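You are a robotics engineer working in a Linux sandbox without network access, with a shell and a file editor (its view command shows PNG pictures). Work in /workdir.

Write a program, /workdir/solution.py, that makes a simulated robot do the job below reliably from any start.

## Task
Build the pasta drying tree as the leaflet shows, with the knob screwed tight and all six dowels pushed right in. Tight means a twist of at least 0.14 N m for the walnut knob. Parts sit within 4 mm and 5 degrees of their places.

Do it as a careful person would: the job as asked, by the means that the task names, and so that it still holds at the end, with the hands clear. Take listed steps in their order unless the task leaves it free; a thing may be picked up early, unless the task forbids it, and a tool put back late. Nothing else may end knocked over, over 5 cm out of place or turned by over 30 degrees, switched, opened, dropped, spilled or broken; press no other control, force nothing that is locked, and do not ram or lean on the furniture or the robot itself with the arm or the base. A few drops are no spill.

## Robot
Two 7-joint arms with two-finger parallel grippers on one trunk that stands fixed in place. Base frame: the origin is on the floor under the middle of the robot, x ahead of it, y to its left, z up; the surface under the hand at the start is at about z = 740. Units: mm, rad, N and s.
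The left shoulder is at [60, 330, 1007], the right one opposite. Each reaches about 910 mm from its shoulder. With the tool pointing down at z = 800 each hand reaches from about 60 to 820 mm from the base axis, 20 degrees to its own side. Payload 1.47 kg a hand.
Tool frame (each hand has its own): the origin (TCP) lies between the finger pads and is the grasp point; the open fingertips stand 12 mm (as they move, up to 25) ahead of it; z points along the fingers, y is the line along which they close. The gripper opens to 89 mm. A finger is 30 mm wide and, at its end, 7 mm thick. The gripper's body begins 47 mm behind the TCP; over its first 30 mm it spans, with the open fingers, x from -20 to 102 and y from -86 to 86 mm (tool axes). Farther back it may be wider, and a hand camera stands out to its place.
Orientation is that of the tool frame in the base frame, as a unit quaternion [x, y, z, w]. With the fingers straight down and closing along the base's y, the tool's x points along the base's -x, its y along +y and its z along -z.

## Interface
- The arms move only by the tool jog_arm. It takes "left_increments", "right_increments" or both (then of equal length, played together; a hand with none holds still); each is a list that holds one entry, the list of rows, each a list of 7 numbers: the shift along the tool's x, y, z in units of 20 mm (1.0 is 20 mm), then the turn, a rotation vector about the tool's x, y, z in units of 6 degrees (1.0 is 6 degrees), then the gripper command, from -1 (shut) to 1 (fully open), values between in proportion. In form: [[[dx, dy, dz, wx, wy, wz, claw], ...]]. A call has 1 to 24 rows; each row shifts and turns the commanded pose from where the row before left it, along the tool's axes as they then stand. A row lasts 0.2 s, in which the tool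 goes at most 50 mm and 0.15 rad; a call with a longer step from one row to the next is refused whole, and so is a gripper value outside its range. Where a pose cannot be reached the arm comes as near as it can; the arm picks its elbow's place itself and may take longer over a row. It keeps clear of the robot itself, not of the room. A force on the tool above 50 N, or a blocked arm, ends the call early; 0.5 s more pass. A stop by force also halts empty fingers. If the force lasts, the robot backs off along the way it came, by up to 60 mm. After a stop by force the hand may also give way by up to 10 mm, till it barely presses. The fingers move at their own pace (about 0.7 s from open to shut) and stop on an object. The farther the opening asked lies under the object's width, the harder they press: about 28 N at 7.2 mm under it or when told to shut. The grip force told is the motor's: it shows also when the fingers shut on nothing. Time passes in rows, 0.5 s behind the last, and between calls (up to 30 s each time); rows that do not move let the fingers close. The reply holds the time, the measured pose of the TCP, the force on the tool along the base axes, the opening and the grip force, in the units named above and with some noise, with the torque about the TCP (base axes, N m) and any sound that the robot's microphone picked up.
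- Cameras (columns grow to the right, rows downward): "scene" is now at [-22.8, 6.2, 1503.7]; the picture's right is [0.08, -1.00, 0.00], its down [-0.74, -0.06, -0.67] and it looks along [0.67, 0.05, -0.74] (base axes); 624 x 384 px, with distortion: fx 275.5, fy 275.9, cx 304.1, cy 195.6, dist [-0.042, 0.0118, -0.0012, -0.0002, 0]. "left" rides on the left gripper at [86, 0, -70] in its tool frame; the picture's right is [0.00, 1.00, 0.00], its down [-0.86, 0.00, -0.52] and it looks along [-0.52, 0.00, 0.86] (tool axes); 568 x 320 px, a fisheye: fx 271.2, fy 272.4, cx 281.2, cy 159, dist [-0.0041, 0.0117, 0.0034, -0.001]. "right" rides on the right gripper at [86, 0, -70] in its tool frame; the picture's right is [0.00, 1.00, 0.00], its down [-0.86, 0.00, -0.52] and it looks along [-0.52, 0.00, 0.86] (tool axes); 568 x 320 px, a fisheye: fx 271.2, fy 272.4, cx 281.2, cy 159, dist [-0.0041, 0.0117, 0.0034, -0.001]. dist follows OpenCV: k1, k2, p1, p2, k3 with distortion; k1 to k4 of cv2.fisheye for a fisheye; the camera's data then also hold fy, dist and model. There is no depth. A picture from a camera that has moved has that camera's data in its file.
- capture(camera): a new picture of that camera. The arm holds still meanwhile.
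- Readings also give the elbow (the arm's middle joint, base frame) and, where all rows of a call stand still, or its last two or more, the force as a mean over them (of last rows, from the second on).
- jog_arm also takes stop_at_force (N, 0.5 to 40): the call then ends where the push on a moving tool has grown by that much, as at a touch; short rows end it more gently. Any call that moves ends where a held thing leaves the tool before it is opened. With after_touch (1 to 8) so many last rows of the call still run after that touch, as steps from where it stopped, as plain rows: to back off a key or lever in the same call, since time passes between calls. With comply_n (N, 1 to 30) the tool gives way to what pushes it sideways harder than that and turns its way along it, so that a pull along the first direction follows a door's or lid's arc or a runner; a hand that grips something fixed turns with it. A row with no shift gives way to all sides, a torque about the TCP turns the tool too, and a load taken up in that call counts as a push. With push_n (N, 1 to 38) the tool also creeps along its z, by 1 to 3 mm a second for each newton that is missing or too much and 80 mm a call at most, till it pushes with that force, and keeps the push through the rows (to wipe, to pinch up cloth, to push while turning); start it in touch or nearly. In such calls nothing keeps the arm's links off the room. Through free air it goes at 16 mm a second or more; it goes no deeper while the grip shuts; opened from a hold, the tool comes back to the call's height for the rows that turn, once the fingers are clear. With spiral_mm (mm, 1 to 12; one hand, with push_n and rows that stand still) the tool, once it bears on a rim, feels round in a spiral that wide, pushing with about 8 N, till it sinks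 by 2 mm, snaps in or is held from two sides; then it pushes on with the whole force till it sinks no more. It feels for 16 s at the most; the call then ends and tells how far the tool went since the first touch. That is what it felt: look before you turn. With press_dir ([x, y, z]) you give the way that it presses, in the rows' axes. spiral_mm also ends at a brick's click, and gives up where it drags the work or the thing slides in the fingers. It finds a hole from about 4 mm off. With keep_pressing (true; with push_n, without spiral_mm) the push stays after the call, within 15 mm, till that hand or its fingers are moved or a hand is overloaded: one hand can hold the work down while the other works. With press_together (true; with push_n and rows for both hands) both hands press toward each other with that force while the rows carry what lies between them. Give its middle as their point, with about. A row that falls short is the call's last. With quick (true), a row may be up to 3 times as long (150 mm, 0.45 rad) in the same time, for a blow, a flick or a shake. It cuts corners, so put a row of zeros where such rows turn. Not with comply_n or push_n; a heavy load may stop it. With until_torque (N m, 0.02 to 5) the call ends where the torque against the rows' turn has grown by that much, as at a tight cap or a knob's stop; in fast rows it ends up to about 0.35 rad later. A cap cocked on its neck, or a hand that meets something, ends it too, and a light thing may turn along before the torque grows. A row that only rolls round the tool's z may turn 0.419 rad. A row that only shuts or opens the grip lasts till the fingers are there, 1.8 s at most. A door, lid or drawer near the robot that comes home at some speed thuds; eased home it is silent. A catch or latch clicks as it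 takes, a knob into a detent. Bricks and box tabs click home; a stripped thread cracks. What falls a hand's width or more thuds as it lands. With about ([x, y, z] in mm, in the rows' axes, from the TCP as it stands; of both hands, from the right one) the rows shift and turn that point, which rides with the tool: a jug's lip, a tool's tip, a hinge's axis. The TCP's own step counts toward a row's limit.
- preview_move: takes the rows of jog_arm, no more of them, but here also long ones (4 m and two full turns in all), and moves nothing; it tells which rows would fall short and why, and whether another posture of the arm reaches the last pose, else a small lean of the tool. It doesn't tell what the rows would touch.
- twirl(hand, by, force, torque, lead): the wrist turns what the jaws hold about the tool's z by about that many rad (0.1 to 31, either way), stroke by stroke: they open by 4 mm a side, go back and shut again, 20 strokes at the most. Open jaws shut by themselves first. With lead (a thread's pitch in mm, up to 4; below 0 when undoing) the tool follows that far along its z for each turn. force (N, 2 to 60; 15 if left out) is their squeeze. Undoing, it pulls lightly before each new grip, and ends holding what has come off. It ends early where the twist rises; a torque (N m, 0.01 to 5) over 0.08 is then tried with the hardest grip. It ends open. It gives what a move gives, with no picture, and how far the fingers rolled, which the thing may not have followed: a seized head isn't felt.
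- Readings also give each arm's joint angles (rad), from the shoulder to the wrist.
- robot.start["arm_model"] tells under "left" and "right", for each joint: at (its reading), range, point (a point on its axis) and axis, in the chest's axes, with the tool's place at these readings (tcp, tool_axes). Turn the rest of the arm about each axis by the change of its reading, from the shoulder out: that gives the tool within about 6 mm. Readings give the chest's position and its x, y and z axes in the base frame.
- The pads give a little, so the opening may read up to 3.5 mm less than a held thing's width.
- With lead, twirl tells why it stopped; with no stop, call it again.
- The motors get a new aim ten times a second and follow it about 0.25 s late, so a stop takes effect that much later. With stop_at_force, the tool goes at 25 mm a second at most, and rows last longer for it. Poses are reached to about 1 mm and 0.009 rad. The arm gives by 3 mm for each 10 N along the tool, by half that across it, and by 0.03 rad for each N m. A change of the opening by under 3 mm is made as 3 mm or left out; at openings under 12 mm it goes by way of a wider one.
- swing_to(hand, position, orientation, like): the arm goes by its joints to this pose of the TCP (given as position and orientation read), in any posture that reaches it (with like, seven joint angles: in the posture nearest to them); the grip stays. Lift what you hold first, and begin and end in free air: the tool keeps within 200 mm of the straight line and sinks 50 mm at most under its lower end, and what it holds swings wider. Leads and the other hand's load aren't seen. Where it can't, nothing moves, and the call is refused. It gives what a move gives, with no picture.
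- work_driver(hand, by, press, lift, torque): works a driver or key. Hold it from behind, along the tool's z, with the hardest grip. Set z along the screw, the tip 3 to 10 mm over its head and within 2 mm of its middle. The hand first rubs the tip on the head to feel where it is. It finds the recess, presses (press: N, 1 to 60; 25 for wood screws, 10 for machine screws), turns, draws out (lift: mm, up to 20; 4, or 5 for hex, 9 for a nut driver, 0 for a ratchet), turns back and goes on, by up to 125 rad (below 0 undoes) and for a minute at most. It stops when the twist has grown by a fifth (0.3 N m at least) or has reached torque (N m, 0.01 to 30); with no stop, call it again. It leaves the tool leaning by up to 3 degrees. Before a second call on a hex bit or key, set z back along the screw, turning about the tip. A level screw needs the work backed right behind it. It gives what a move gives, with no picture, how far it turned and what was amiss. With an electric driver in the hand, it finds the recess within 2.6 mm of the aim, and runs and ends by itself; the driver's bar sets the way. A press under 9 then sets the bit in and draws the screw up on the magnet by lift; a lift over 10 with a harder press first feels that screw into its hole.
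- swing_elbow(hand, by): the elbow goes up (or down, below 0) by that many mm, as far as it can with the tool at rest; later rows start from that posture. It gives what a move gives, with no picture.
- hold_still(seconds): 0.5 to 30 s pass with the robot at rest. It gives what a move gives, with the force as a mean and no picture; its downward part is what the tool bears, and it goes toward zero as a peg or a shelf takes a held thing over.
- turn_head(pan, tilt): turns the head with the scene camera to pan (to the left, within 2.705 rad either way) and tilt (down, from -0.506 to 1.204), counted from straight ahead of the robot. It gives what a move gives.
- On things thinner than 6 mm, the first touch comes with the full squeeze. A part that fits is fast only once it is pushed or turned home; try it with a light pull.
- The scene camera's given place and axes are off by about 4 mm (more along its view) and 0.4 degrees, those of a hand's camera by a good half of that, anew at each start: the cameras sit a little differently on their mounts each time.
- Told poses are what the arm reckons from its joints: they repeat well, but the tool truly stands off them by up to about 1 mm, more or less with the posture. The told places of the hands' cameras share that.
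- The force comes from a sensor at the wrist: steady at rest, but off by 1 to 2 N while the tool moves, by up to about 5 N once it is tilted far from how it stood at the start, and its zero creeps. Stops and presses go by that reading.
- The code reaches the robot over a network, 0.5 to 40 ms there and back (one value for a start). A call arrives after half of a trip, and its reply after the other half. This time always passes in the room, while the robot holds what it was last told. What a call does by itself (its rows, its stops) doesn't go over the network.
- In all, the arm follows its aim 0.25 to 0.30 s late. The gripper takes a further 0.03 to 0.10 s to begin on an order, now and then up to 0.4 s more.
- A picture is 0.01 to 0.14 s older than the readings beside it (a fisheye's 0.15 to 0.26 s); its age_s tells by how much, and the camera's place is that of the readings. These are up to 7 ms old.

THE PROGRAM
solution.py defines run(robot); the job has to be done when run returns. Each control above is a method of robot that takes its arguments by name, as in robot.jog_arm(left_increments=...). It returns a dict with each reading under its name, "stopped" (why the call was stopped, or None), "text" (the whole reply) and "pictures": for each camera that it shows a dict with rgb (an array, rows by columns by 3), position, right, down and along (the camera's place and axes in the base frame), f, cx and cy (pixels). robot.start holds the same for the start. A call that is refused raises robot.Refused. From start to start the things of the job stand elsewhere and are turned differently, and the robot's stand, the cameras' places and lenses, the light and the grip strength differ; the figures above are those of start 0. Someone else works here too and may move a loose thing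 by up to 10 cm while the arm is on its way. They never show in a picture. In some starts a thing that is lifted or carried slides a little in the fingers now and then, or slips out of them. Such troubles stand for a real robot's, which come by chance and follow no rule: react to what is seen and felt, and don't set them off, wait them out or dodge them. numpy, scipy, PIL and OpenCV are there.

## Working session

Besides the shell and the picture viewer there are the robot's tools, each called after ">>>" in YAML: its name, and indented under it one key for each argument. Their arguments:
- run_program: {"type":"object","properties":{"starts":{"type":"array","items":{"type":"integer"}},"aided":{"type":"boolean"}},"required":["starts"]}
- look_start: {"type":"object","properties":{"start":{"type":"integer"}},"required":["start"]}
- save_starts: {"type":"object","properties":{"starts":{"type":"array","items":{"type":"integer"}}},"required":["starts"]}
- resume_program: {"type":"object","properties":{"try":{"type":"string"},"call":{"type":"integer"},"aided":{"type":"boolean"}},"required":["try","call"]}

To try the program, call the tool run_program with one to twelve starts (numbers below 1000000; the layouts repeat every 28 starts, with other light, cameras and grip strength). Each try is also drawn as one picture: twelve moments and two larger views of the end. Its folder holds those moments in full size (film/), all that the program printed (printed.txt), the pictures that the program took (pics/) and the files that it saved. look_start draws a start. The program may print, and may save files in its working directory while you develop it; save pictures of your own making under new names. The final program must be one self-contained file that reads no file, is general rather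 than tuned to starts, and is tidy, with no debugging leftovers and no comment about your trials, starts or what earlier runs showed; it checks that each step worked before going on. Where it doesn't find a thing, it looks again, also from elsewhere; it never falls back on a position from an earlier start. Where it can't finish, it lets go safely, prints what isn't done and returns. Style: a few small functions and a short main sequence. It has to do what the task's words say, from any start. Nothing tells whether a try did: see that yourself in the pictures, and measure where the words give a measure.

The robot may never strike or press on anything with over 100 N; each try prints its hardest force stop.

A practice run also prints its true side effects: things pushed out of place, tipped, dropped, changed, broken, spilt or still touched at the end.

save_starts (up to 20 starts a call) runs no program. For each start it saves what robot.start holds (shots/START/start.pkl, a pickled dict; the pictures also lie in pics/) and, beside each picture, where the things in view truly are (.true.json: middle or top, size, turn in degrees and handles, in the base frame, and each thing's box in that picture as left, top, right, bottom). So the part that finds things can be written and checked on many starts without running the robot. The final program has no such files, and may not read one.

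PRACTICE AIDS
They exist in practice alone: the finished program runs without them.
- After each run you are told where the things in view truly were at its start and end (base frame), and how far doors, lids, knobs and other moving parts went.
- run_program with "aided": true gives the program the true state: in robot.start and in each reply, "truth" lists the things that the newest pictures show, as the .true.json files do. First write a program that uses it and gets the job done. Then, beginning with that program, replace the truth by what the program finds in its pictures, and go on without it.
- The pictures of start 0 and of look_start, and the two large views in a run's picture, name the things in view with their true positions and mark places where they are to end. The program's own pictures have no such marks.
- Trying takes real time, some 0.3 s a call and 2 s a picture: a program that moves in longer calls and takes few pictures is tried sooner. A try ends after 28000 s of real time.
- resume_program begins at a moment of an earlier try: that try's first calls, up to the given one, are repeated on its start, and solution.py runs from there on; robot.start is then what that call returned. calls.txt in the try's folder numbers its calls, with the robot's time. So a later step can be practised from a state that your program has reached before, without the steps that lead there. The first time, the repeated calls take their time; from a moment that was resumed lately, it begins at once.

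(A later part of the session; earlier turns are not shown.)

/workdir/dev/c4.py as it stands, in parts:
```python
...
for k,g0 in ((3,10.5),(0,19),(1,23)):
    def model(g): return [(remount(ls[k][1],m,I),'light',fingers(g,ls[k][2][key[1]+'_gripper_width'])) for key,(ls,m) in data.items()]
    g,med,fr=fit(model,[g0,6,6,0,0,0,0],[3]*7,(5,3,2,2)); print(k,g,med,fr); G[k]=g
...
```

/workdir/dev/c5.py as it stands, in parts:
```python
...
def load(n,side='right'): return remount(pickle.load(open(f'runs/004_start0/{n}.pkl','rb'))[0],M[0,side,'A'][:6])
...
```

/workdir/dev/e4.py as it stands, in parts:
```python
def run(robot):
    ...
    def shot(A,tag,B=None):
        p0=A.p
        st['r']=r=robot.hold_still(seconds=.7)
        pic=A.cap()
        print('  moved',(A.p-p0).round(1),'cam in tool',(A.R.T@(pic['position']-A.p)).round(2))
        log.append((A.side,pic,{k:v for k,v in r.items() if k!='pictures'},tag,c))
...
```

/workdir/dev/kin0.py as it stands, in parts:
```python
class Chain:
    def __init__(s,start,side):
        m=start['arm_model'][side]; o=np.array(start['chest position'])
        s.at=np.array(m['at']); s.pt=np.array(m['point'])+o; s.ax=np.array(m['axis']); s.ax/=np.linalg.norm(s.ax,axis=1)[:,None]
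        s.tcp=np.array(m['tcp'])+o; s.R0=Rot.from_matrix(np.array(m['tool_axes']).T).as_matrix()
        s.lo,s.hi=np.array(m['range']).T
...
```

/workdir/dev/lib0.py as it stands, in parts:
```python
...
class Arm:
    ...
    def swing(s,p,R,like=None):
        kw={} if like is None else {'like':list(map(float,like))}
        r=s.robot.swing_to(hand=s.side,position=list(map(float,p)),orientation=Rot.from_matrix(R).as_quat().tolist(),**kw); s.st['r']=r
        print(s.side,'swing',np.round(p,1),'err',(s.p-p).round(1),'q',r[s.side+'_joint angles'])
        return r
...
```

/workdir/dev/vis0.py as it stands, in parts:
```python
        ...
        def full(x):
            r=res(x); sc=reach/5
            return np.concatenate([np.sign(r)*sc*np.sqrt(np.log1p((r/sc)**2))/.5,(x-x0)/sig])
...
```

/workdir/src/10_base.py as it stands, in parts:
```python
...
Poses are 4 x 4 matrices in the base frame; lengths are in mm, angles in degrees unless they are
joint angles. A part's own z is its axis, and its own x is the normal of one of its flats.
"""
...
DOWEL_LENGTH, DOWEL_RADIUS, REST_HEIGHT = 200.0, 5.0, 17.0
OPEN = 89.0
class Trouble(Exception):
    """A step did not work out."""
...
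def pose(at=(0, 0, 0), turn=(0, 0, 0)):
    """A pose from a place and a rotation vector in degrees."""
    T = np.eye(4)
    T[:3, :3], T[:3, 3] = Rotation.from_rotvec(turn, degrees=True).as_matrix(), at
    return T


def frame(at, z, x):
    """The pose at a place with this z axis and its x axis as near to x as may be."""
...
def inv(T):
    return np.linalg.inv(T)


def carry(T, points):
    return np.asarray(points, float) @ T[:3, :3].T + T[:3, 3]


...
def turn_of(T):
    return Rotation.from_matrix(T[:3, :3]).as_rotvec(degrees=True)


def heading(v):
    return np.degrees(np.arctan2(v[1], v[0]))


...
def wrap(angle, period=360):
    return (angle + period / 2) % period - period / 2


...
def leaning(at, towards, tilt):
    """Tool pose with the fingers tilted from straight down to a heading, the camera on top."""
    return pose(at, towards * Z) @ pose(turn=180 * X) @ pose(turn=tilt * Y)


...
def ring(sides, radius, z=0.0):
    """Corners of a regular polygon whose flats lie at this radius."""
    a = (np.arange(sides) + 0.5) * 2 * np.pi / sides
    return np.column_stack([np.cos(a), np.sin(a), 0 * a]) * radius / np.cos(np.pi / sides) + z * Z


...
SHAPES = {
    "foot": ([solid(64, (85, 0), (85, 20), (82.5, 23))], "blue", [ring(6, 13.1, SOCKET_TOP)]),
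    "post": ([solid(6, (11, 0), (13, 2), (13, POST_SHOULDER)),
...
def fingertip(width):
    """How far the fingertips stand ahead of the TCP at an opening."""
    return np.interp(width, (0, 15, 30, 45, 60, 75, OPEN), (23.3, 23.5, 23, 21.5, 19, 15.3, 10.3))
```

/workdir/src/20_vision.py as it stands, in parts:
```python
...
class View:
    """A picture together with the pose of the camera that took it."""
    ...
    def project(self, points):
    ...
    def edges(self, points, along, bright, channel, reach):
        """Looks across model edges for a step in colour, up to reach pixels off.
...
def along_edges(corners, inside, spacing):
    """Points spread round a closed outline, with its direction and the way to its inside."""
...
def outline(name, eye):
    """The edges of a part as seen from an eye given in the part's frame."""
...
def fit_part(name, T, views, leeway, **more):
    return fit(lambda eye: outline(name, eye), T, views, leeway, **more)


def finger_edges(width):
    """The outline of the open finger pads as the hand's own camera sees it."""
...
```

View /workdir/dev/b.png

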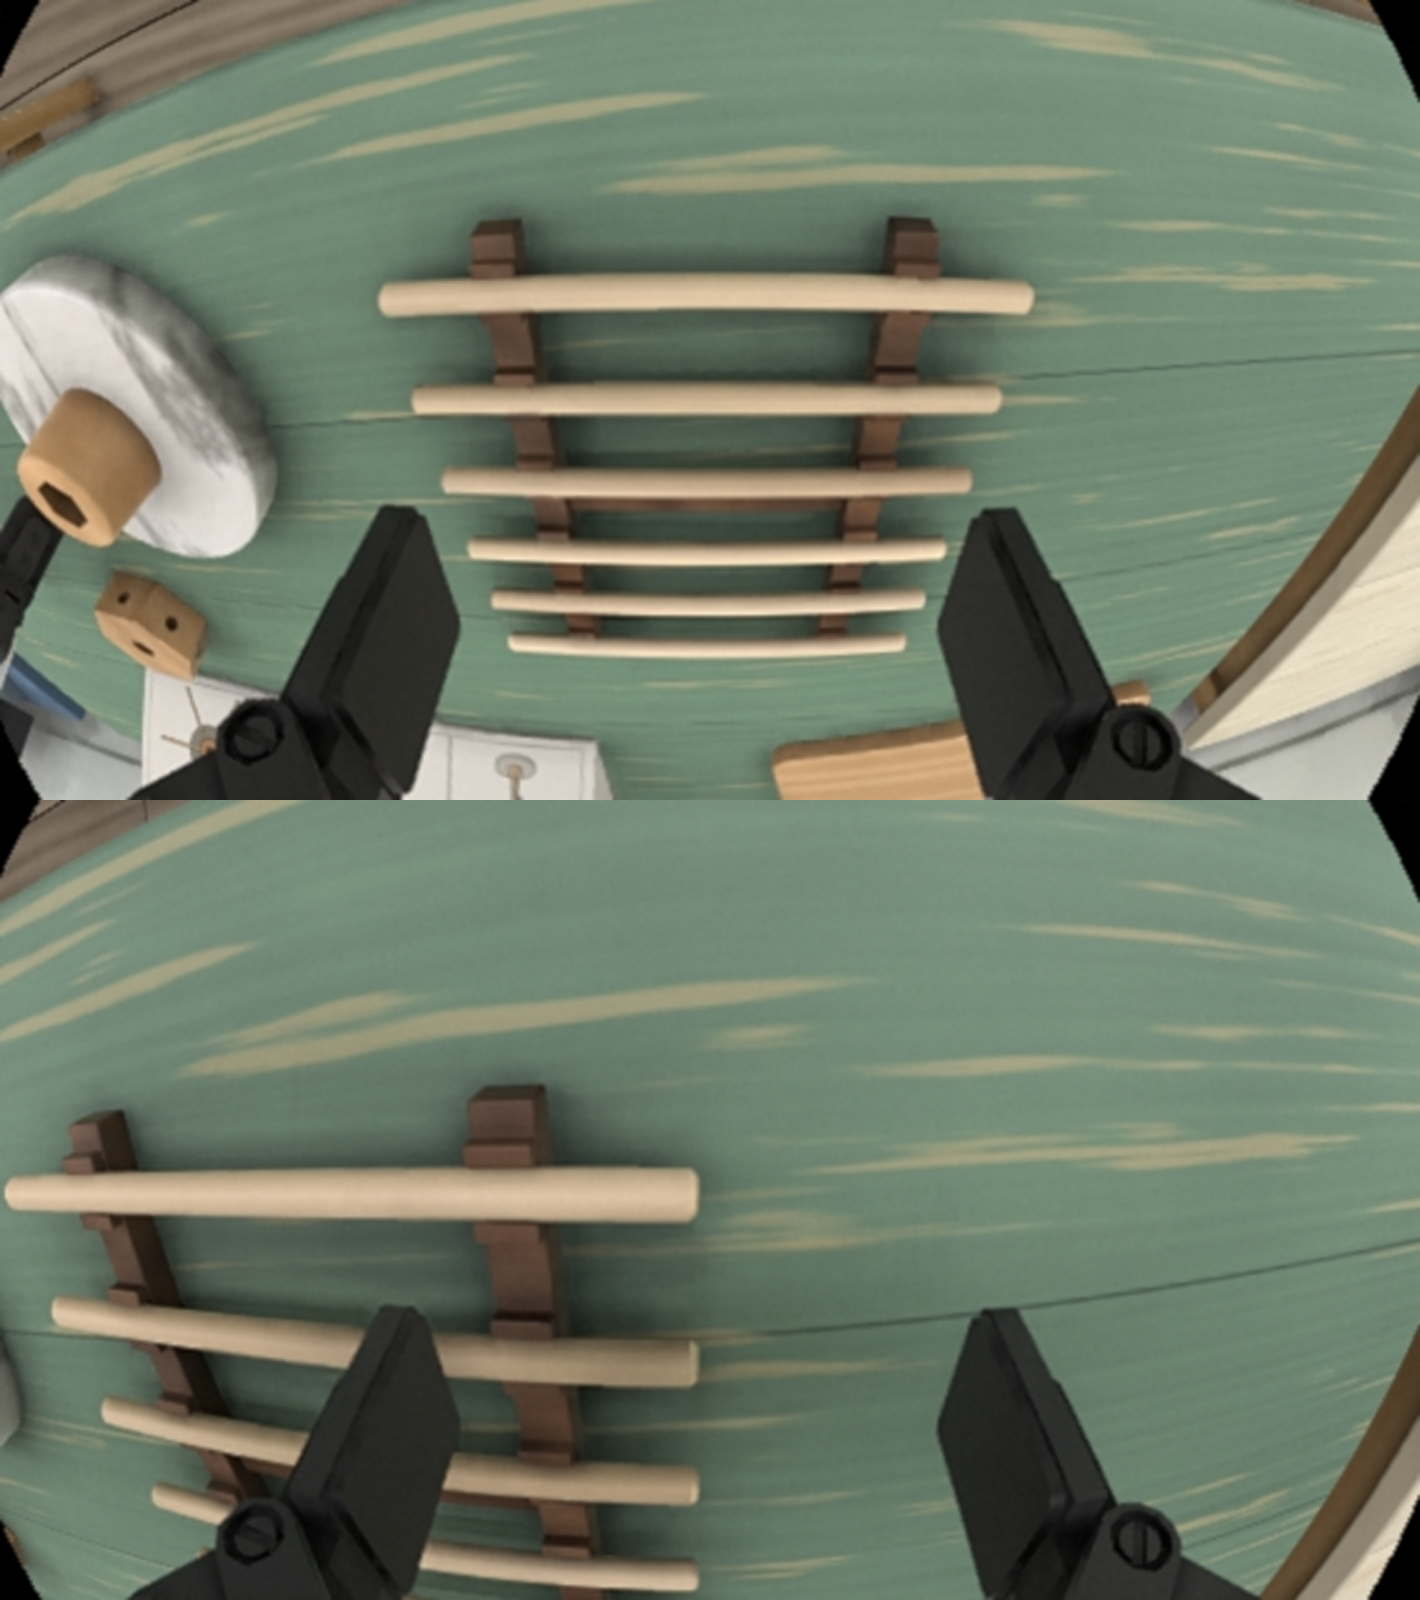

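```bash
cd /workdir && cat > dev/load.py <<'EOF'
import glob,sys,pickle,json
for f in sorted(glob.glob('/workdir/src/*.py')): exec(compile(open(f).read(),f,'exec'))
np.set_printoptions(precision=2,suppress=True,linewidth=170)
def draw(view,items,scale=2):
    im=cv2.resize(view.lens['rgb'][...,::-1],None,fx=scale,fy=scale,interpolation=cv2.INTER_CUBIC)
    m=cv2.resize(view.clear,None,fx=scale,fy=scale,interpolation=cv2.INTER_NEAREST)==0
    im[m]=(im[m]*0.7+np.array([70,0,0])).clip(0,255)
    for name,T in items:
        ed=outline(name,carry(inv(T),view.camera[:3,3])) if isinstance(name,str) else name
        for (p,a,b),ch in ed:
            f,n,iv,g=view.edges(carry(T,p),a@T[:3,:3].T,b@T[:3,:3].T,ch,2)
            at=view.project(carry(T,p)); ok=g&(np.linalg.norm(f-at,axis=1)<1)
            for (u,v),o,i in zip(at,ok,iv):
                if abs(u)<3000 and abs(v)<3000:
                    cv2.circle(im,(int(((u+.5)*scale-.5)*16),int(((v+.5)*scale-.5)*16)),14,(0,255,0) if o else (0,0,255) if i else (255,128,0),-1,cv2.LINE_AA,4)
    return im
def grid(ims,cols,out='/workdir/dev/a.png'):
    h=max(i.shape[0] for i in ims);w=max(i.shape[1] for i in ims)
    W=np.zeros((h*((len(ims)+cols-1)//cols),w*cols,3),np.uint8)
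    for k,i in enumerate(ims): W[k//cols*h:k//cols*h+i.shape[0],k%cols*w:k%cols*w+i.shape[1]]=i
    cv2.imwrite(out,W)
EOF
cat > dev/t2.py <<'EOF'
exec(open('/workdir/dev/load.py').read())
import time
print(HAND_CAMERA); print(leaning((0,0,0),0,30))
ims=[]
for s in (0,4,12,25):
    log=pickle.load(open(f'runs/006_start{s}/log.pkl','rb'))
    for side in ('right','left'):
        L=[l for l in log if l[0]==side and l[3]=='foot']
        def tool(r): 
            T=pose(r[side+'_position']); T[:3,:3]=Rotation.from_quat(r[side+'_orientation']).as_matrix(); return T
        mounts=[]
        for l in L:
            v=View(l[1],HAND_CAMERA)
            T,sh=fit(lambda eye:finger_edges(88.8),inv(HAND_CAMERA)@HAND_CAMERA,[v],(2,2,3,.2,.2,.2),reaches=(14,8,4,2,2))
            mounts.append((sh,inv(T)@HAND_CAMERA))
        print(s,side,[round(m[0],2) for m in mounts]); 
        M=max(mounts,key=lambda m:m[0])[1]; print('  ',M[:3,3],turn_of(inv(HAND_CAMERA)@M),np.std([m[1][:3,3] for m in mounts],0))
        for l in L:
            v=View(l[1],tool(l[2])@M); t=l[4]
            T0=pose((t['centre'][0]+3,t['centre'][1]-3,TABLE),(t['yaw']+8)*Z)
            t0=time.time(); T,sh=fit_part('foot',T0,[v],(10,10,.3,.05,.05,20))
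            print('     ',T[:3,3]-(t['centre'][0],t['centre'][1],TABLE),round(wrap(heading(T[:3,0])-t['yaw'],60),1),round(sh,2),round(time.time()-t0,2))
        ims.append(draw(v,[('foot',T)],1.5))
grid(ims,2)
EOF
python dev/t2.py
```

```text
[[  0.    -0.86  -0.52  86.  ]
 [  1.     0.     0.     0.  ]
 [  0.    -0.52   0.86 -70.  ]
 [  0.     0.     0.     1.  ]]
[[ 0.87  0.    0.5   0.  ]
 [ 0.   -1.   -0.    0.  ]
 [ 0.5   0.   -0.87  0.  ]
 [ 0.    0.    0.    1.  ]]
0 right [np.float64(1.0), np.float64(0.87), np.float64(0.72), np.float64(1.0), np.float64(1.0), np.float64(1.0), np.float64(0.8), np.float64(0.99), np.float64(1.0), np.float64(0.7), np.float64(0.95)]
   [ 85.7   -1.25 -71.21] [0.   0.   0.02] [0.03 0.02 0.02]
      [ 0.41 -0.45 -0.19] 2.6 1.0 0.02
      [ 0.08  0.13 -0.34] 0.4 1.0 0.02
      [ 0.13  0.35 -0.39] 0.3 1.0 0.02
      [ 0.31  0.14 -0.36] 0.6 1.0 0.02
      [ 1.01  0.67 -0.01] 5.7 0.93 0.02
      [1.32 0.99 0.16] 6.7 0.93 0.02
      [-0.29 -0.04 -0.35] 0.4 0.99 0.02
      [-0.11  0.55 -0.38] 0.8 1.0 0.02
      [ 0.46  0.19 -0.16] 3.5 0.98 0.02
      [ 0.12  0.03 -0.33] 0.4 1.0 0.02
      [ 0.18  0.46 -0.27] 0.3 1.0 0.02
0 left [np.float64(0.75), np.float64(0.82), np.float64(0.54), np.float64(1.0), np.float64(1.0), np.float64(1.0), np.float64(0.64), np.float64(0.96), np.float64(0.91), np.float64(0.7), np.float64(0.88)]
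   [ 82.32   1.04 -66.83] [ 0.   -0.02 -0.12] [0.27 0.2  0.39]
      [ 1.19 -0.66 -0.17] 4.6 0.99 0.02
      [ 0.65 -0.06 -0.27] 0.5 1.0 0.02
      [ 0.38 -0.55 -0.2 ] -0.4 1.0 0.02
      [ 0.88  0.76 -0.2 ] 0.5 1.0 0.02
      [ 1.24 -0.52  0.16] 6.6 0.91 0.02
      [ 1.89 -0.21  0.08] 3.1 0.98 0.02
      [ 0.32  0.02 -0.37] 0.6 1.0 0.02
      [-0.56 -0.63 -0.33] 0.1 1.0 0.02
      [-0.32  0.3  -0.24] 1.9 0.99 0.02
      [ 0.31  0.73 -0.38] 1.2 1.0 0.02
      [ 0.48  0.1  -0.15] 0.6 1.0 0.02
4 right [np.float64(0.87), np.float64(0.95), np.float64(0.99), np.float64(1.0), np.float64(1.0), np.float64(1.0), np.float64(0.8), np.float64(1.0), np.float64(0.97), np.float64(0.79), np.float64(1.0)]
   [ 83.01   0.34 -66.01] [-0.    0.03  0.05] [0.02 0.01 0.02]
      [-0.56  0.42 -0.17] 2.1 1.0 0.02
      [ 0.02  0.5  -0.16] 0.3 1.0 0.02
      [-0.01  0.01 -0.15] 0.6 1.0 0.02
      [-0.21  0.7  -0.15] 1.3 1.0 0.02
      [0.15 0.48 0.07] 1.5 1.0 0.02
      [0.77 0.96 0.1 ] 3.2 1.0 0.02
      [-0.75  0.23 -0.15] -0.3 1.0 0.02
      [ 0.08 -0.52 -0.19] 2.2 1.0 0.02
      [ 0.71 -0.6   0.05] 1.5 0.99 0.02
      [-0.09  0.9  -0.17] 1.9 1.0 0.02
      [0.03 0.32 0.1 ] 0.5 1.0 0.02
4 left [np.float64(0.88), np.float64(0.97), np.float64(0.96), np.float64(0.99), np.float64(1.0), np.float64(1.0), np.float64(0.82), np.float64(1.0), np.float64(0.91), np.float64(0.92), np.float64(1.0)]
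   [ 83.92  -1.87 -68.23] [ 0.   -0.03 -0.12] [0.02 0.02 0.03]
      [-0.76 -1.17 -0.17] 2.3 0.98 0.02
      [-0.53 -0.39 -0.35] 1.0 1.0 0.02
      [-0.7  -0.3  -0.35] 0.6 1.0 0.02
      [-0.14 -0.38 -0.29] 0.7 1.0 0.02
      [ 0.21 -0.37 -0.07] 2.2 0.98 0.02
      [ 0.25 -0.78  0.02] 3.2 0.95 0.02
      [-0.92 -0.34 -0.27] 1.9 1.0 0.02
      [-0.9   0.42 -0.34] 0.3 1.0 0.02
      [-0.08  1.33 -0.09] 5.1 0.94 0.02
      [-0.41 -0.47 -0.31] 0.0 1.0 0.02
      [-0.36 -0.07 -0.44] 0.9 1.0 0.02
12 right [np.float64(0.87), np.float64(0.99), np.float64(1.0), np.float64(1.0), np.float64(1.0), np.float64(1.0), np.float64(0.97), np.float64(1.0), np.float64(1.0), np.float64(0.82), np.float64(1.0)]
   [ 85.44   0.25 -72.56] [-0.   -0.   -0.02] [0.01 0.01 0.02]
      [ 0.73  0.6  -0.19] 3.1 1.0 0.01
      [ 0.2   0.47 -0.4 ] 0.3 0.99 0.02
      [ 0.12  0.58 -0.43] 0.9 1.0 0.02
      [ 0.31  0.28 -0.39] 0.5 1.0 0.02
      [ 0.83  0.59 -0.04] 4.4 0.95 0.02
      [1.31 1.22 0.13] 9.9 0.9 0.02
      [ 0.18  0.43 -0.4 ] 0.6 1.0 0.02
      [-0.11  0.78 -0.4 ] 0.5 1.0 0.02
      [-0.27  0.21 -0.28] 2.8 1.0 0.02
      [ 0.14  0.22 -0.36] 0.1 1.0 0.02
      [ 0.08  0.5  -0.36] 0.2 1.0 0.02
12 left [np.float64(0.92), np.float64(0.96), np.float64(0.97), np.float64(1.0), np.float64(1.0), np.float64(1.0), np.float64(0.95), np.float64(0.99), np.float64(1.0), np.float64(0.99), np.float64(1.0)]
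   [ 84.03  -0.95 -65.09] [0.01 0.   0.02] [0.03 0.02 0.03]
      [ 1.36 -0.68 -0.1 ] 4.3 0.98 0.02
      [ 0.53 -0.42 -0.17] 1.6 0.99 0.02
      [ 0.62 -0.75 -0.22] 1.5 0.99 0.02
      [ 0.71 -0.22 -0.19] 1.2 1.0 0.02
      [ 1.21 -0.72  0.31] 5.2 0.93 0.02
      [ 1.02 -1.17  0.17] 3.7 0.96 0.02
      [ 0.3  -0.32 -0.25] 0.0 1.0 0.02
      [ 0.09 -0.69 -0.23] 1.7 1.0 0.02
      [ 0.11 -0.36 -0.12] 1.8 1.0 0.02
      [ 0.28  0.27 -0.25] 0.7 1.0 0.02
      [ 0.38 -0.27  0.14] 0.5 1.0 0.02
25 right [np.float64(0.93), np.float64(0.97), np.float64(1.0), np.float64(1.0), np.float64(1.0), np.float64(1.0), np.float64(0.83), np.float64(1.0), np.float64(1.0), np.float64(0.97), np.float64(0.99)]
   [ 84.1    0.75 -69.51] [0.01 0.02 0.07] [0.02 0.01 0.01]
      [-0.54  1.15 -0.19] 3.8 0.99 0.02
      [-0.49  0.92 -0.29] 0.3 1.0 0.02
      [-0.51  1.   -0.29] 0.8 1.0 0.02
      [-0.45  0.31 -0.25] 0.4 1.0 0.02
      [ 0.04  0.89 -0.07] 2.1 0.99 0.02
      [0.53 1.1  0.15] 6.0 0.95 0.02
      [-1.24  0.6  -0.22] 0.5 1.0 0.02
      [-0.75  0.64 -0.32] 0.4 0.99 0.02
      [-0.21 -0.   -0.08] 1.0 0.99 0.02
      [-0.96  0.8  -0.34] 0.2 1.0 0.02
      [-0.7   0.79 -0.36] 0.1 1.0 0.02
25 left [np.float64(0.95), np.float64(0.99), np.float64(1.0), np.float64(1.0), np.float64(1.0), np.float64(1.0), np.float64(0.82), np.float64(1.0), np.float64(0.95), np.float64(0.97), np.float64(0.97)]
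   [ 83.59  -0.73 -71.87] [0.01 0.02 0.05] [0.03 0.03 0.03]
      [ 2.32  1.79 -0.16] 5.8 0.99 0.02
      [ 1.63  1.62 -0.35] 0.7 1.0 0.02
      [ 1.55  1.23 -0.37] 0.7 1.0 0.02
      [ 1.23  2.19 -0.32] 1.0 1.0 0.02
      [1.88 1.1  0.08] 6.6 0.92 0.02
      [2.19 1.69 0.08] 5.4 0.99 0.02
      [ 1.22  1.81 -0.34] 1.6 0.99 0.02
      [ 1.07  0.91 -0.33] 1.3 0.97 0.02
      [ 1.41  0.8  -0.27] 4.6 0.96 0.02
      [ 0.32  2.01 -0.38] 1.3 0.99 0.02
      [ 1.37  1.91 -0.43] 3.7 0.96 0.02
```

View /workdir/dev/a.png

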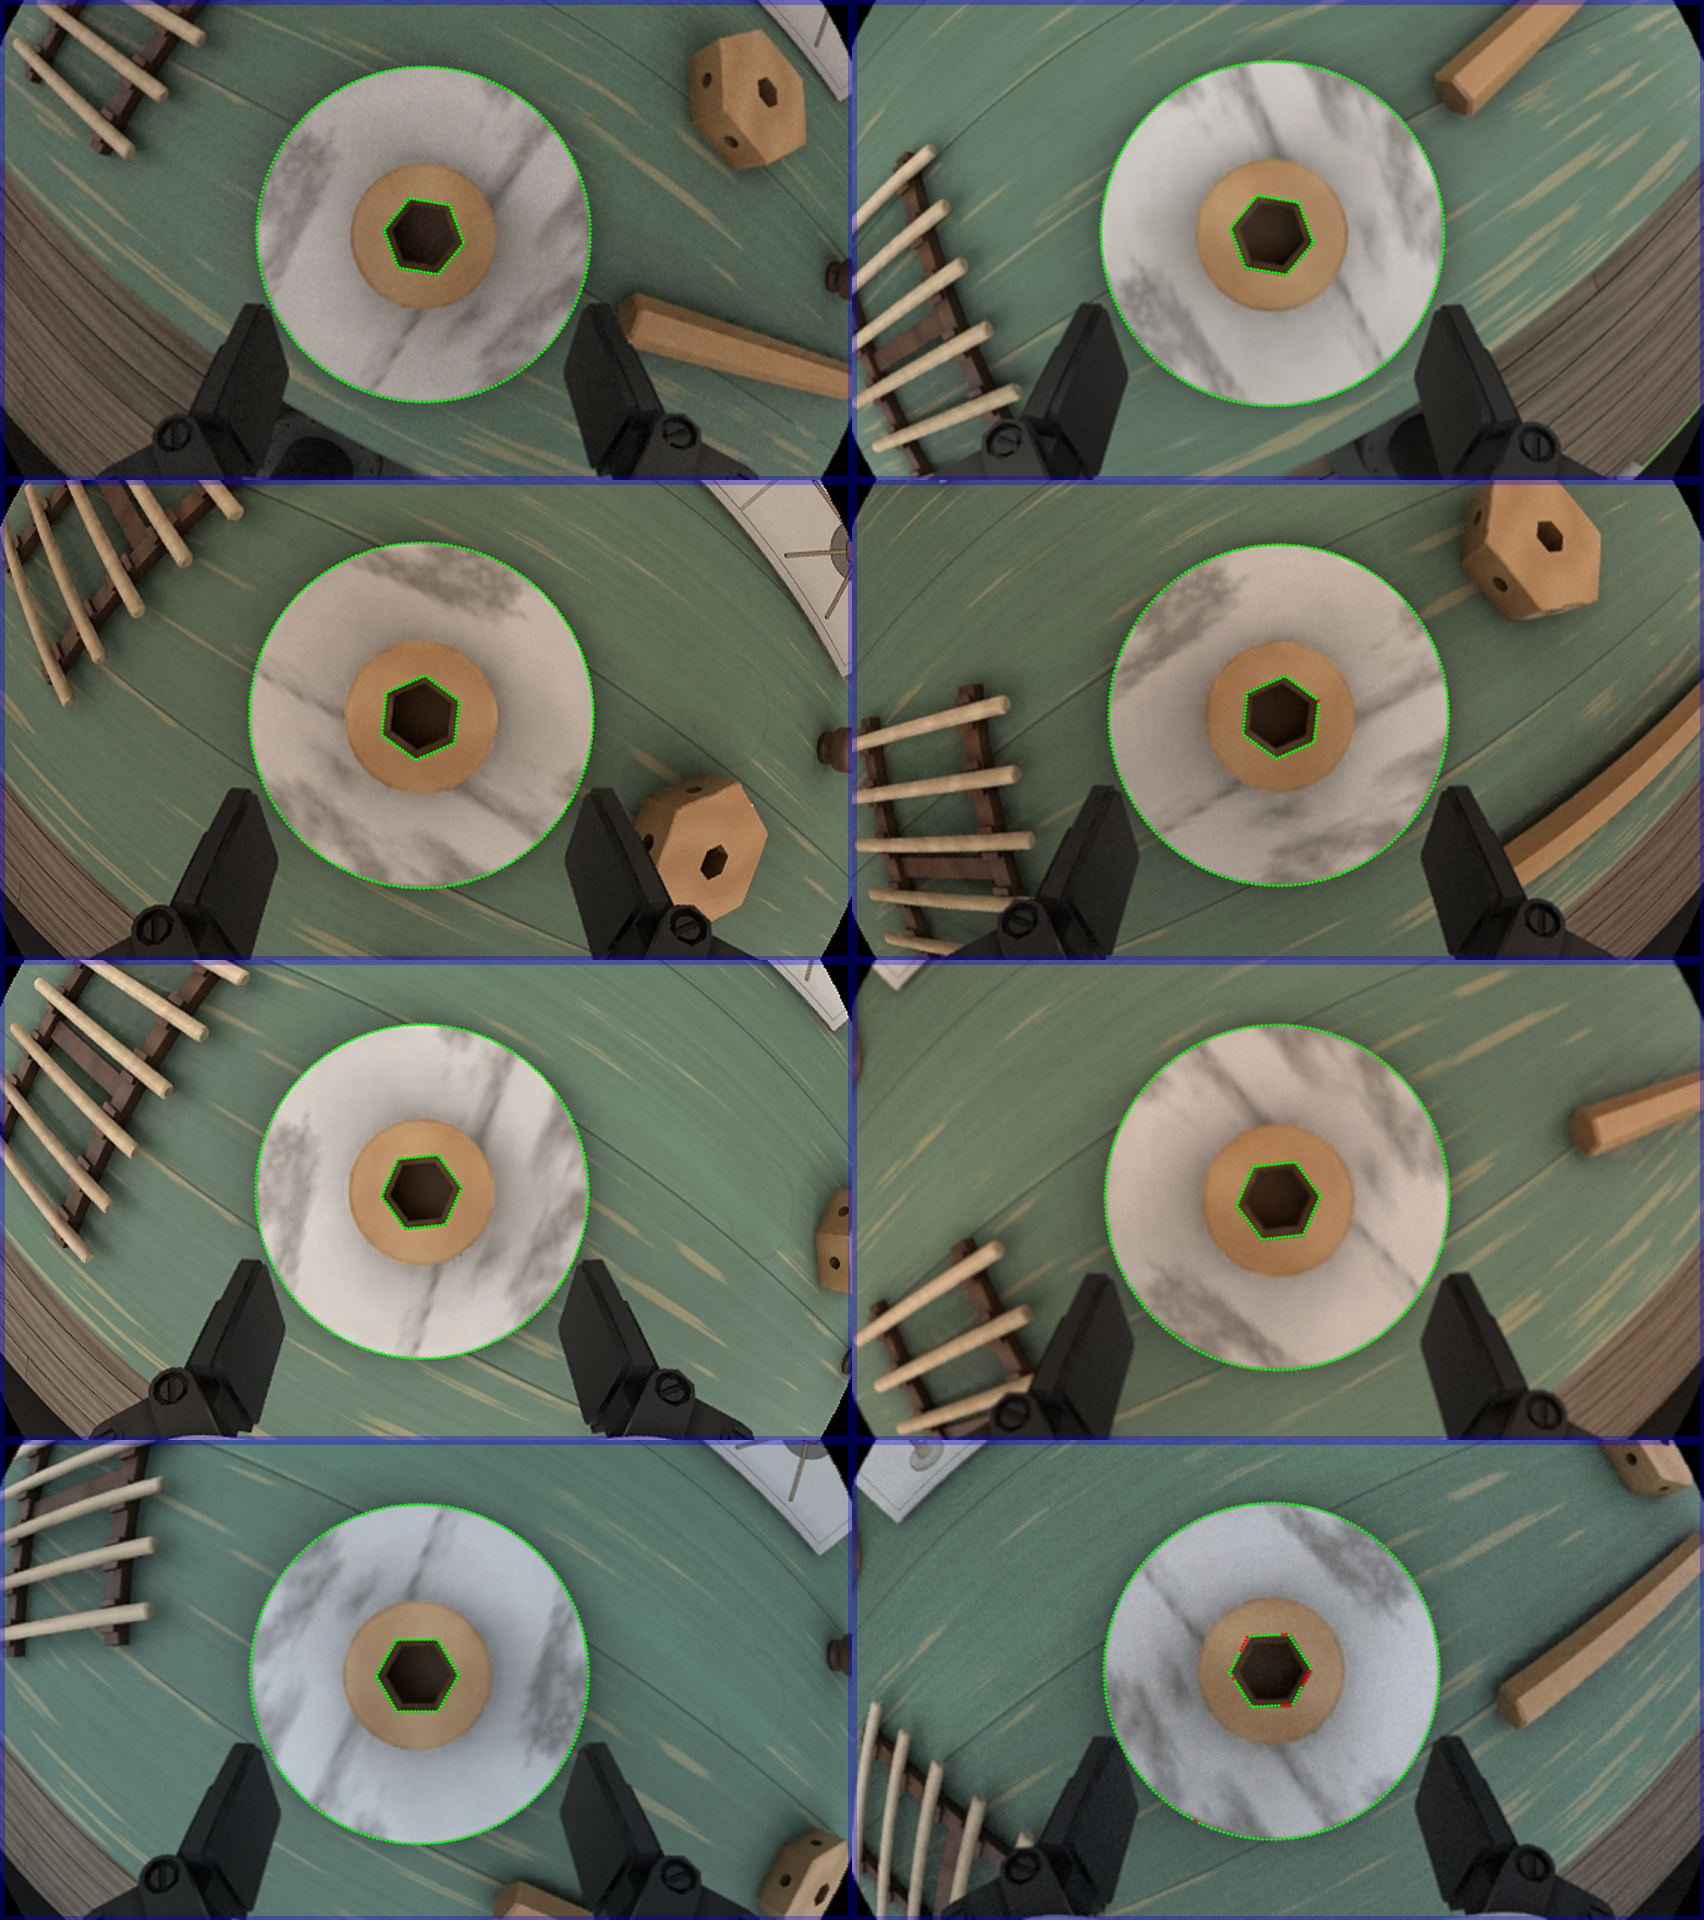

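```bash
cd /workdir && sed -i 's/solid(64, (85, 0)/solid(240, (85, 0)/' src/10_base.py && python dev/t2.py | sed -n 9,36p
cat > src/30_motion.py <<'EOF'


# ---------------------------------------------------------------- moving

def beads(a, b, radius):
    """Balls (x, y, z, radius) strung from a to b."""
    count = int(np.linalg.norm(np.subtract(b, a)) / max(radius, 12)) + 2
    return np.column_stack([np.linspace(a, b, count), np.full(count, radius)])


def placed(T, balls):
    """Balls carried by a pose, or by each of a stack of poses."""
    centres = balls[:, :3] @ np.swapaxes(T[..., :3, :3], -1, -2) + T[..., None, :3, 3]
    return np.concatenate([centres, np.broadcast_to(balls[:, 3:], centres[..., :1].shape)], -1)


BULK = {
    "foot": np.vstack([(0, 0, 42, 36), *[(*p, 20) for p in ring(16, 66, 8)], *[(*p, 22) for p in ring(8, 38, 4)]]),
    "post": beads(10 * Z, 305 * Z, 16),
    "hub": np.array([(*p, 23) for p in ring(6, 23, 18)]),
    "knob": np.array([(0, 0, 19, 19)]),
    "dowel": beads(0 * Z, DOWEL_LENGTH * Z, 6),
}


def hand_bulk(width):
    """The gripper and its camera as balls in the tool frame."""
    y, tip = width / 2, fingertip(width)
    finger = np.array([(9, y + 4, tip - 6, 6), (-9, y + 4, tip - 6, 6), (9, y + 4, tip - 18, 7),
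                       (-9, y + 4, tip - 18, 7), (0, y + 8, tip - 36, 16), (0, y + 17, tip - 56, 21),
                       (0, 42, -80, 28)])
    return np.vstack([finger, finger * (1, -1, 1, 1), beads((0, 0, -90), (0, 0, -200), 44),
                      (86, 0, -76, 27), (62, 0, -112, 24), (-55, 0, -110, 24)])


class Arm:
    """The kinematics of one arm. Postures come in stacks, one row of joint angles each."""

    REST = np.array([0, 0, 0, 1.8, 0, 0.6, 0])
    STIFF = np.array([0.3, 0.3, 1, 0.3, 0.3, 0.1, 0.1])

    def __init__(self, start, side):
        model = start["arm_model"][side]
        chest = np.array(start["chest position"])
        self.zero, (self.low, self.high) = np.array(model["at"]), np.transpose(model["range"])
        self.home = frame(chest + model["tcp"], model["tool_axes"][2], model["tool_axes"][0])
        self.lines, self.twists = np.zeros((7, 4, 2)), np.zeros((7, 4, 4))
        for i, (point, axis) in enumerate(zip(chest + model["point"], map(unit, model["axis"]))):
            self.lines[i] = np.column_stack([(*point, 1), (*axis, 0)])
            self.twists[i, :3] = np.column_stack([np.cross(np.eye(3), axis), np.cross(point, axis)])
        self.shoulder = self.lines[0, :3, 0]

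    def chain(self, q):
        """Tool poses, with a point on each joint's axis and that axis."""
        T, lines = np.eye(4), []
        for angle, twist, line in zip((q - self.zero).T[..., None, None], self.twists, self.lines):
            T = T @ (np.eye(4) + np.sin(angle) * twist + (1 - np.cos(angle)) * (twist @ twist))
            lines.append(T @ line)
        lines = np.stack(lines, 1)
        return T @ self.home, lines[..., :3, 0], lines[..., :3, 1]

    def solve(self, goals, q, relax=25):
        """Postures for tool poses, from first guesses; also tells which reach them."""
        for k in range(relax + 8):
            T, points, axes = self.chain(q)
            turn = Rotation.from_matrix(goals[..., :3, :3] @ np.swapaxes(T[:, :3, :3], 1, 2))
            miss = np.hstack([(goals[..., :3, 3] - T[:, :3, 3]) / 300, turn.as_rotvec()])[..., None]
            Jt = np.concatenate([np.cross(axes, T[:, None, :3, 3] - points) / 300, axes], 2)
            J = np.swapaxes(Jt, 1, 2)
            ease = ((self.REST - q) * self.STIFF * (0.3 if k < relax else 0))[..., None]
            damping = np.eye(6) * (1e-2 if k < relax else 3e-4)
            step = (Jt @ np.linalg.solve(J @ Jt + damping, miss - J @ ease) + ease)[..., 0]
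            step /= np.maximum(1, np.abs(step).max(1, keepdims=True) / 0.4)
            q = np.clip(q + step, self.low + 0.15, self.high - 0.15)
        return q, np.linalg.norm(miss, axis=(1, 2)) < 0.002

    def guesses(self, goal):
        q = np.tile(self.REST, (6, 1))
        q[:, 0] = np.radians(heading(goal[:3, 3] - self.shoulder)) * self.lines[0, 2, 1]
        q[:, 4], q[:, 5] = (-1.2, 0, 1.2) * 2, np.repeat((0.8, -0.6), 3)
        q[:, 6] = -q[:, 4]
        return q

    def strain(self, q):
        """Grows as a posture nears a joint's stop, a stretched elbow or a straight wrist."""
        to_stop = np.minimum(q - self.low, self.high - q)
        return (4 * np.maximum(0, 0.6 - to_stop).sum(1) + 3 * np.maximum(0, 1.1 - q[:, 3])
                + 2 * np.maximum(0, 0.3 - np.abs(q[:, 5])) + 0.1 * np.abs(q[:, 2::2]).sum(1))

    def bulk(self, q, carried):
        """The arm and what it carries as balls."""
        T, points, _ = self.chain(q)
        links = [points[:, a] + t * (points[:, b] - points[:, a]) for a, b, t in
                 [(1, 3, 0.6), (1, 3, 1), (3, 5, 0.25), (3, 5, 0.5), (3, 5, 0.75), (3, 5, 1), (5, 6, 1)]]
        radii = np.broadcast_to(np.array([75, 75, 65, 60, 60, 58, 52])[:, None], (len(q), 7, 1))
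        return np.concatenate([np.concatenate([np.stack(links, 1), radii], 2), placed(T, carried)], 1)


class Hand(Arm):
    """One arm of the robot with its gripper and camera."""

    def __init__(self, bench, side):
        super().__init__(bench.robot.start, side)
        self.bench, self.side, self.claw = bench, side, 1.0
        self.mount, self.trust = HAND_CAMERA, 0.0
        self.load, self.grasp = None, None

    def read(self, name):
        return np.array(self.bench.reply[f"{self.side}_{name}"])

    @property
    def tool(self):
        T = pose(self.read("position"))
        T[:3, :3] = Rotation.from_quat(self.read("orientation")).as_matrix()
        return T

    @property
    def width(self):
        return float(self.read("gripper_width"))

    def carried(self, width=None):
        balls = hand_bulk(self.width if width is None else width)
        return np.vstack([balls, placed(self.grasp, BULK[kind_of(self.load)])]) if self.load else balls

    def jog(self, rows, **options):
        """Plays rows of shifts (mm) and turns (degrees) in the tool's axes."""
        rows = [[*map(float, np.divide(row, (20, 20, 20, 6, 6, 6))), self.claw] for row in rows]
        for i in range(0, len(rows), 24):
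            reply = self.bench.call("jog_arm", **{f"{self.side}_increments": [rows[i:i + 24]]}, **options)
            if reply["stopped"]:
                return False
        return True

    def go(self, goal, step=20.0, exact=False, **options):
        """Moves the tool straight to a pose; False if it was stopped on the way."""
        for _ in range(3 if exact else 1):
            way = inv(self.tool) @ goal
            shift, turn = way[:3, 3], turn_of(way)
            size = max(np.linalg.norm(shift), 3 * np.linalg.norm(turn))
            if size < 0.35:
                break
            n = int(size / step) + 1
            rows = [[*(pose(turn=-turn * i / n)[:3, :3] @ shift / n), *(turn / n)] for i in range(n)]
            if not self.jog(rows + [np.zeros(6)] * 3, **options):
                return False
        return True

    def grip(self, width):
        self.claw = float(np.clip(2 * width / OPEN - 1, -1, 1))
        self.jog([np.zeros(6)])
        self.bench.call("hold_still", seconds=0.5)
        return self.width

    def choose(self, plans, width=None, spare=(), costs=0):
        """Of several plans, each a row of tool poses, takes the easiest that is free all along.

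        The things in spare may be touched after the first pose. Gives the plan's number and its
        first posture, or None."""
        plans = np.array(plans)
        q = np.vstack([np.vstack([self.guesses(plan[0]), self.read("joint angles")]) for plan in plans])
        cost = np.repeat(costs + np.zeros(len(plans)), 7)
        for i, goals in enumerate(np.repeat(plans, 7, 0).swapaxes(0, 1)):
            q, reached = self.solve(goals, q, relax=0 if i else 35)
            first = q if i == 0 else first
            gap = self.bench.gap(self, self.bulk(q, self.carried(width)), spare if i else ())
            cost += (self.strain(q) + np.maximum(0, 1 - gap / 25)) / plans.shape[1]
            cost[~reached | (gap < (0 if i else 6))] = np.inf
        cost += 0.08 * np.abs(first - self.read("joint angles")).sum(1)
        return (cost.argmin() // 7, first[cost.argmin()]) if np.isfinite(cost.min()) else None

    def route(self, goal):
        """Postures to pass through on a free way to a goal posture."""
        start, carried = self.read("joint angles"), self.carried()
        gap = lambda q: self.bench.gap(self, self.bulk(q, carried))
        ends = gap(np.array([start, goal]))

        def free(a, b):
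            q = np.linspace(a, b, int(np.abs(b - a).max() / 0.03) + 2)
            need = np.min([end - 2 + 60 * np.abs(q - at).max(1) for end, at in zip(ends, (start, goal))], 0)
            return bool((gap(q) > np.minimum(need, 25)).all())

        if free(start, goal):
            return [goal]
        random = np.random.default_rng(0)
        stops = start + random.random((500, 1)) * (goal - start)
        stops += random.normal(size=stops.shape) * random.uniform(0.1, 0.7, (500, 1))
        stops = np.clip(stops, self.low + 0.15, self.high - 0.15)
        stops = sorted(stops[gap(stops) > 35], key=lambda q: np.abs(q - start).sum() + np.abs(q - goal).sum())
        outward, inward = [], []
        for q in stops:
            leaves, arrives = free(start, q), free(q, goal)
            if leaves and arrives:
                return [q, goal]
            pairs = [(q, b) for b in inward[:8]] if leaves else [(a, q) for a in outward[:8]] if arrives else []
            for a, b in pairs:
                if free(a, b):
                    return [a, b, goal]
            outward += [q] * leaves
            inward += [q] * arrives
        raise Trouble(f"the {self.side} hand has no free way")

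    def travel(self, plans, **options):
        """Takes the arm to the start of the best plan and gives that plan's number."""
        choice = self.choose(plans, **options)
        if choice is None:
            raise Trouble(f"the {self.side} hand cannot get there")
        for stop in self.route(choice[1]):
            start = self.read("joint angles")
            for q in np.linspace(start, stop, int(np.abs(stop - start).max() / 0.7) + 2)[1:]:
                T = self.chain(q[None])[0][0]
                reply = self.bench.call(
                    "swing_to", hand=self.side, position=T[:3, 3].tolist(), like=q.tolist(),
                    orientation=Rotation.from_matrix(T[:3, :3]).as_quat().tolist())
                if reply["stopped"]:
                    raise Trouble(f"the {self.side} arm was stopped: {reply['stopped']}")
        self.bench.call("hold_still", seconds=0.6)
        return choice[0]

    def look(self):
        """Takes a picture. Open fingers in it show how the camera sits on its mount."""
        picture = self.bench.robot.capture(camera=self.side)["pictures"][self.side]
        if self.width > OPEN - 1 and self.trust < 0.97:
            T, share = fit(lambda eye: finger_edges(self.width), np.eye(4), [View(picture, HAND_CAMERA)],
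                           (2, 2, 3, 0.2, 0.2, 0.2), (14, 8, 4, 2, 2))
            if share > self.trust:
                self.mount, self.trust = inv(T) @ HAND_CAMERA, share
        return self.bench.masked(View(picture, self.tool @ self.mount))
EOF
```

```text
0 right [np.float64(1.0), np.float64(0.87), np.float64(0.72), np.float64(1.0), np.float64(1.0), np.float64(1.0), np.float64(0.8), np.float64(0.99), np.float64(1.0), np.float64(0.7), np.float64(0.95)]
   [ 85.7   -1.25 -71.21] [0.   0.   0.02] [0.03 0.02 0.02]
      [ 0.42 -0.47 -0.19] 2.5 1.0 0.03
      [ 0.1   0.13 -0.31] -0.0 1.0 0.02
      [ 0.15  0.36 -0.37] -0.2 1.0 0.02
      [ 0.32  0.13 -0.33] 0.4 1.0 0.02
      [ 0.98  0.6  -0.01] 2.9 0.96 0.02
      [1.27 0.96 0.19] 7.5 0.93 0.02
      [-0.27 -0.04 -0.32] 0.0 0.99 0.02
      [-0.11  0.57 -0.36] 0.6 0.99 0.02
      [ 0.43  0.22 -0.13] 2.2 1.0 0.02
      [ 0.12  0.02 -0.3 ] 0.5 1.0 0.02
      [ 0.19  0.46 -0.22] -0.1 1.0 0.02
0 left [np.float64(0.75), np.float64(0.82), np.float64(0.54), np.float64(1.0), np.float64(1.0), np.float64(1.0), np.float64(0.64), np.float64(0.96), np.float64(0.91), np.float64(0.7), np.float64(0.88)]
   [ 82.32   1.04 -66.83] [ 0.   -0.02 -0.12] [0.27 0.2  0.39]
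      [ 1.21 -0.66 -0.16] 3.8 0.99 0.02
      [ 0.67 -0.09 -0.25] 0.5 1.0 0.02
      [ 0.38 -0.56 -0.16] -0.3 1.0 0.02
      [ 0.88  0.76 -0.16] 0.2 1.0 0.02
      [ 1.23 -0.5   0.2 ] 6.9 0.91 0.02
      [ 1.83 -0.17  0.04] 0.7 0.92 0.02
      [ 0.31  0.   -0.37] 0.7 1.0 0.02
      [-0.57 -0.64 -0.31] 0.2 1.0 0.02
      [-0.36  0.27 -0.21] 0.6 0.99 0.02
      [ 0.32  0.75 -0.35] 0.9 1.0 0.02
      [ 0.49  0.1  -0.1 ] 0.0 1.0 0.03
4 right [np.float64(0.87), np.float64(0.95), np.float64(0.99), np.float64(1.0), np.float64(1.0), np.float64(1.0), np.float64(0.8), np.float64(1.0), np.float64(0.97), np.float64(0.79), np.float64(1.0)]
   [ 83.01   0.34 -66.01] [-0.    0.03  0.05] [0.02 0.01 0.02]
```

```bash
cd /workdir && cat > dev/t3.py <<'EOF'
exec(open('/workdir/dev/load.py').read())
from scipy.optimize import minimize
sets=[]
for s in (0,4,12,25):
    log=pickle.load(open(f'runs/006_start{s}/log.pkl','rb'))
    for side in ('right','left'):
        L=[l for l in log if l[0]==side and l[3]=='foot']
        def tool(r): 
            T=pose(r[side+'_position']); T[:3,:3]=Rotation.from_quat(r[side+'_orientation']).as_matrix(); return T
        v=View(L[4][1],HAND_CAMERA)
        T,sh=fit(lambda eye:finger_edges(88.8),np.eye(4),[v],(2,2,3,.2,.2,.2),reaches=(14,8,4,2,2)); M=inv(T)@HAND_CAMERA
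        views=[View(l[1],tool(l[2])@M) for l in L]; t=L[0][4]
        T0=pose((t['centre'][0],t['centre'][1],TABLE),(t['yaw'])*Z)
        def sock(eye):
            p,a,i=along_edges(ring(6,13.1,64),64*Z,1.2); return [((p,a,-i),'light')]
        T,sh=fit(sock,T0,views,(5,5,3,.05,.05,20),reaches=(4,3,2,2))
        print(s,side,T[:3,3]-T0[:3,3],wrap(heading(T[:3,0])-t['yaw'],60),sh, np.array([fit(sock,T,[v],(5,5,.01,.05,.05,20),reaches=(4,3,2,2))[0][:2,3]-T[:2,3] for v in views]).std(0))
        sets.append((views,T))
# support function of the marble: for each silhouette point the tangent plane's elevation and offset
rows=[]
for views,T in sets:
    for v in views:
        (p,a,b),ch=next(outline('foot',carry(inv(T),v.camera[:3,3])))
        f,n,iv,g=v.edges(carry(T,p),a@T[:3,:3].T,b@T[:3,:3].T,ch,3)
        eye=carry(inv(T),v.camera[:3,3]); N=np.cross(a,p-eye); N/=np.linalg.norm(N,axis=1)[:,None]; N*=-np.sign((N*b).sum(1))[:,None]
        d=((v.project(carry(T,p+N))-v.project(carry(T,p)))*n).sum(1); off=((f-v.project(carry(T,p)))*n).sum(1)/d
        rows+=list(np.column_stack([np.degrees(np.arcsin(N[:,2])),off])[g])
rows=np.array(rows)
for a in range(-60,70,10):
    k=(rows[:,0]>=a)&(rows[:,0]<a+10)
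    if k.sum()>10: print(a+5,k.sum(),np.median(rows[k,1]).round(2),rows[k,1].std().round(2))
EOF
python dev/t3.py
```

```text
0 right [0.03 0.36 0.01] 0.19361550352186896 0.9952153110047847 [0.17 0.25]
0 left [ 0.37  0.12 -0.1 ] 0.17749603224744703 0.8947368421052632 [0.55 0.38]
4 right [-0.02  0.29  0.47] 0.272023737894699 0.9976076555023924 [0.18 0.21]
4 left [-0.3  -0.04 -0.16] 0.31053666382626943 0.9880382775119617 [0.21 0.37]
12 right [ 0.19  0.45 -0.41] 0.21707016453562744 0.9952153110047847 [0.32 0.19]
12 left [ 0.27 -0.23 -0.91] 0.22527386943593797 0.9366028708133971 [0.35 0.32]
25 right [-0.64  0.72  0.2 ] 0.14114694043531983 0.9988038277511961 [0.12 0.18]
25 left [ 1.2   1.5  -0.84] 0.2334649194097551 0.9342105263157895 [0.47 0.37]
-15 218 -1.1 0.34
-5 562 -0.56 0.56
5 2319 -0.41 0.43
15 7165 -0.2 0.48
25 4190 -0.08 0.4
35 1500 0.5 0.62
45 363 1.32 0.55
```

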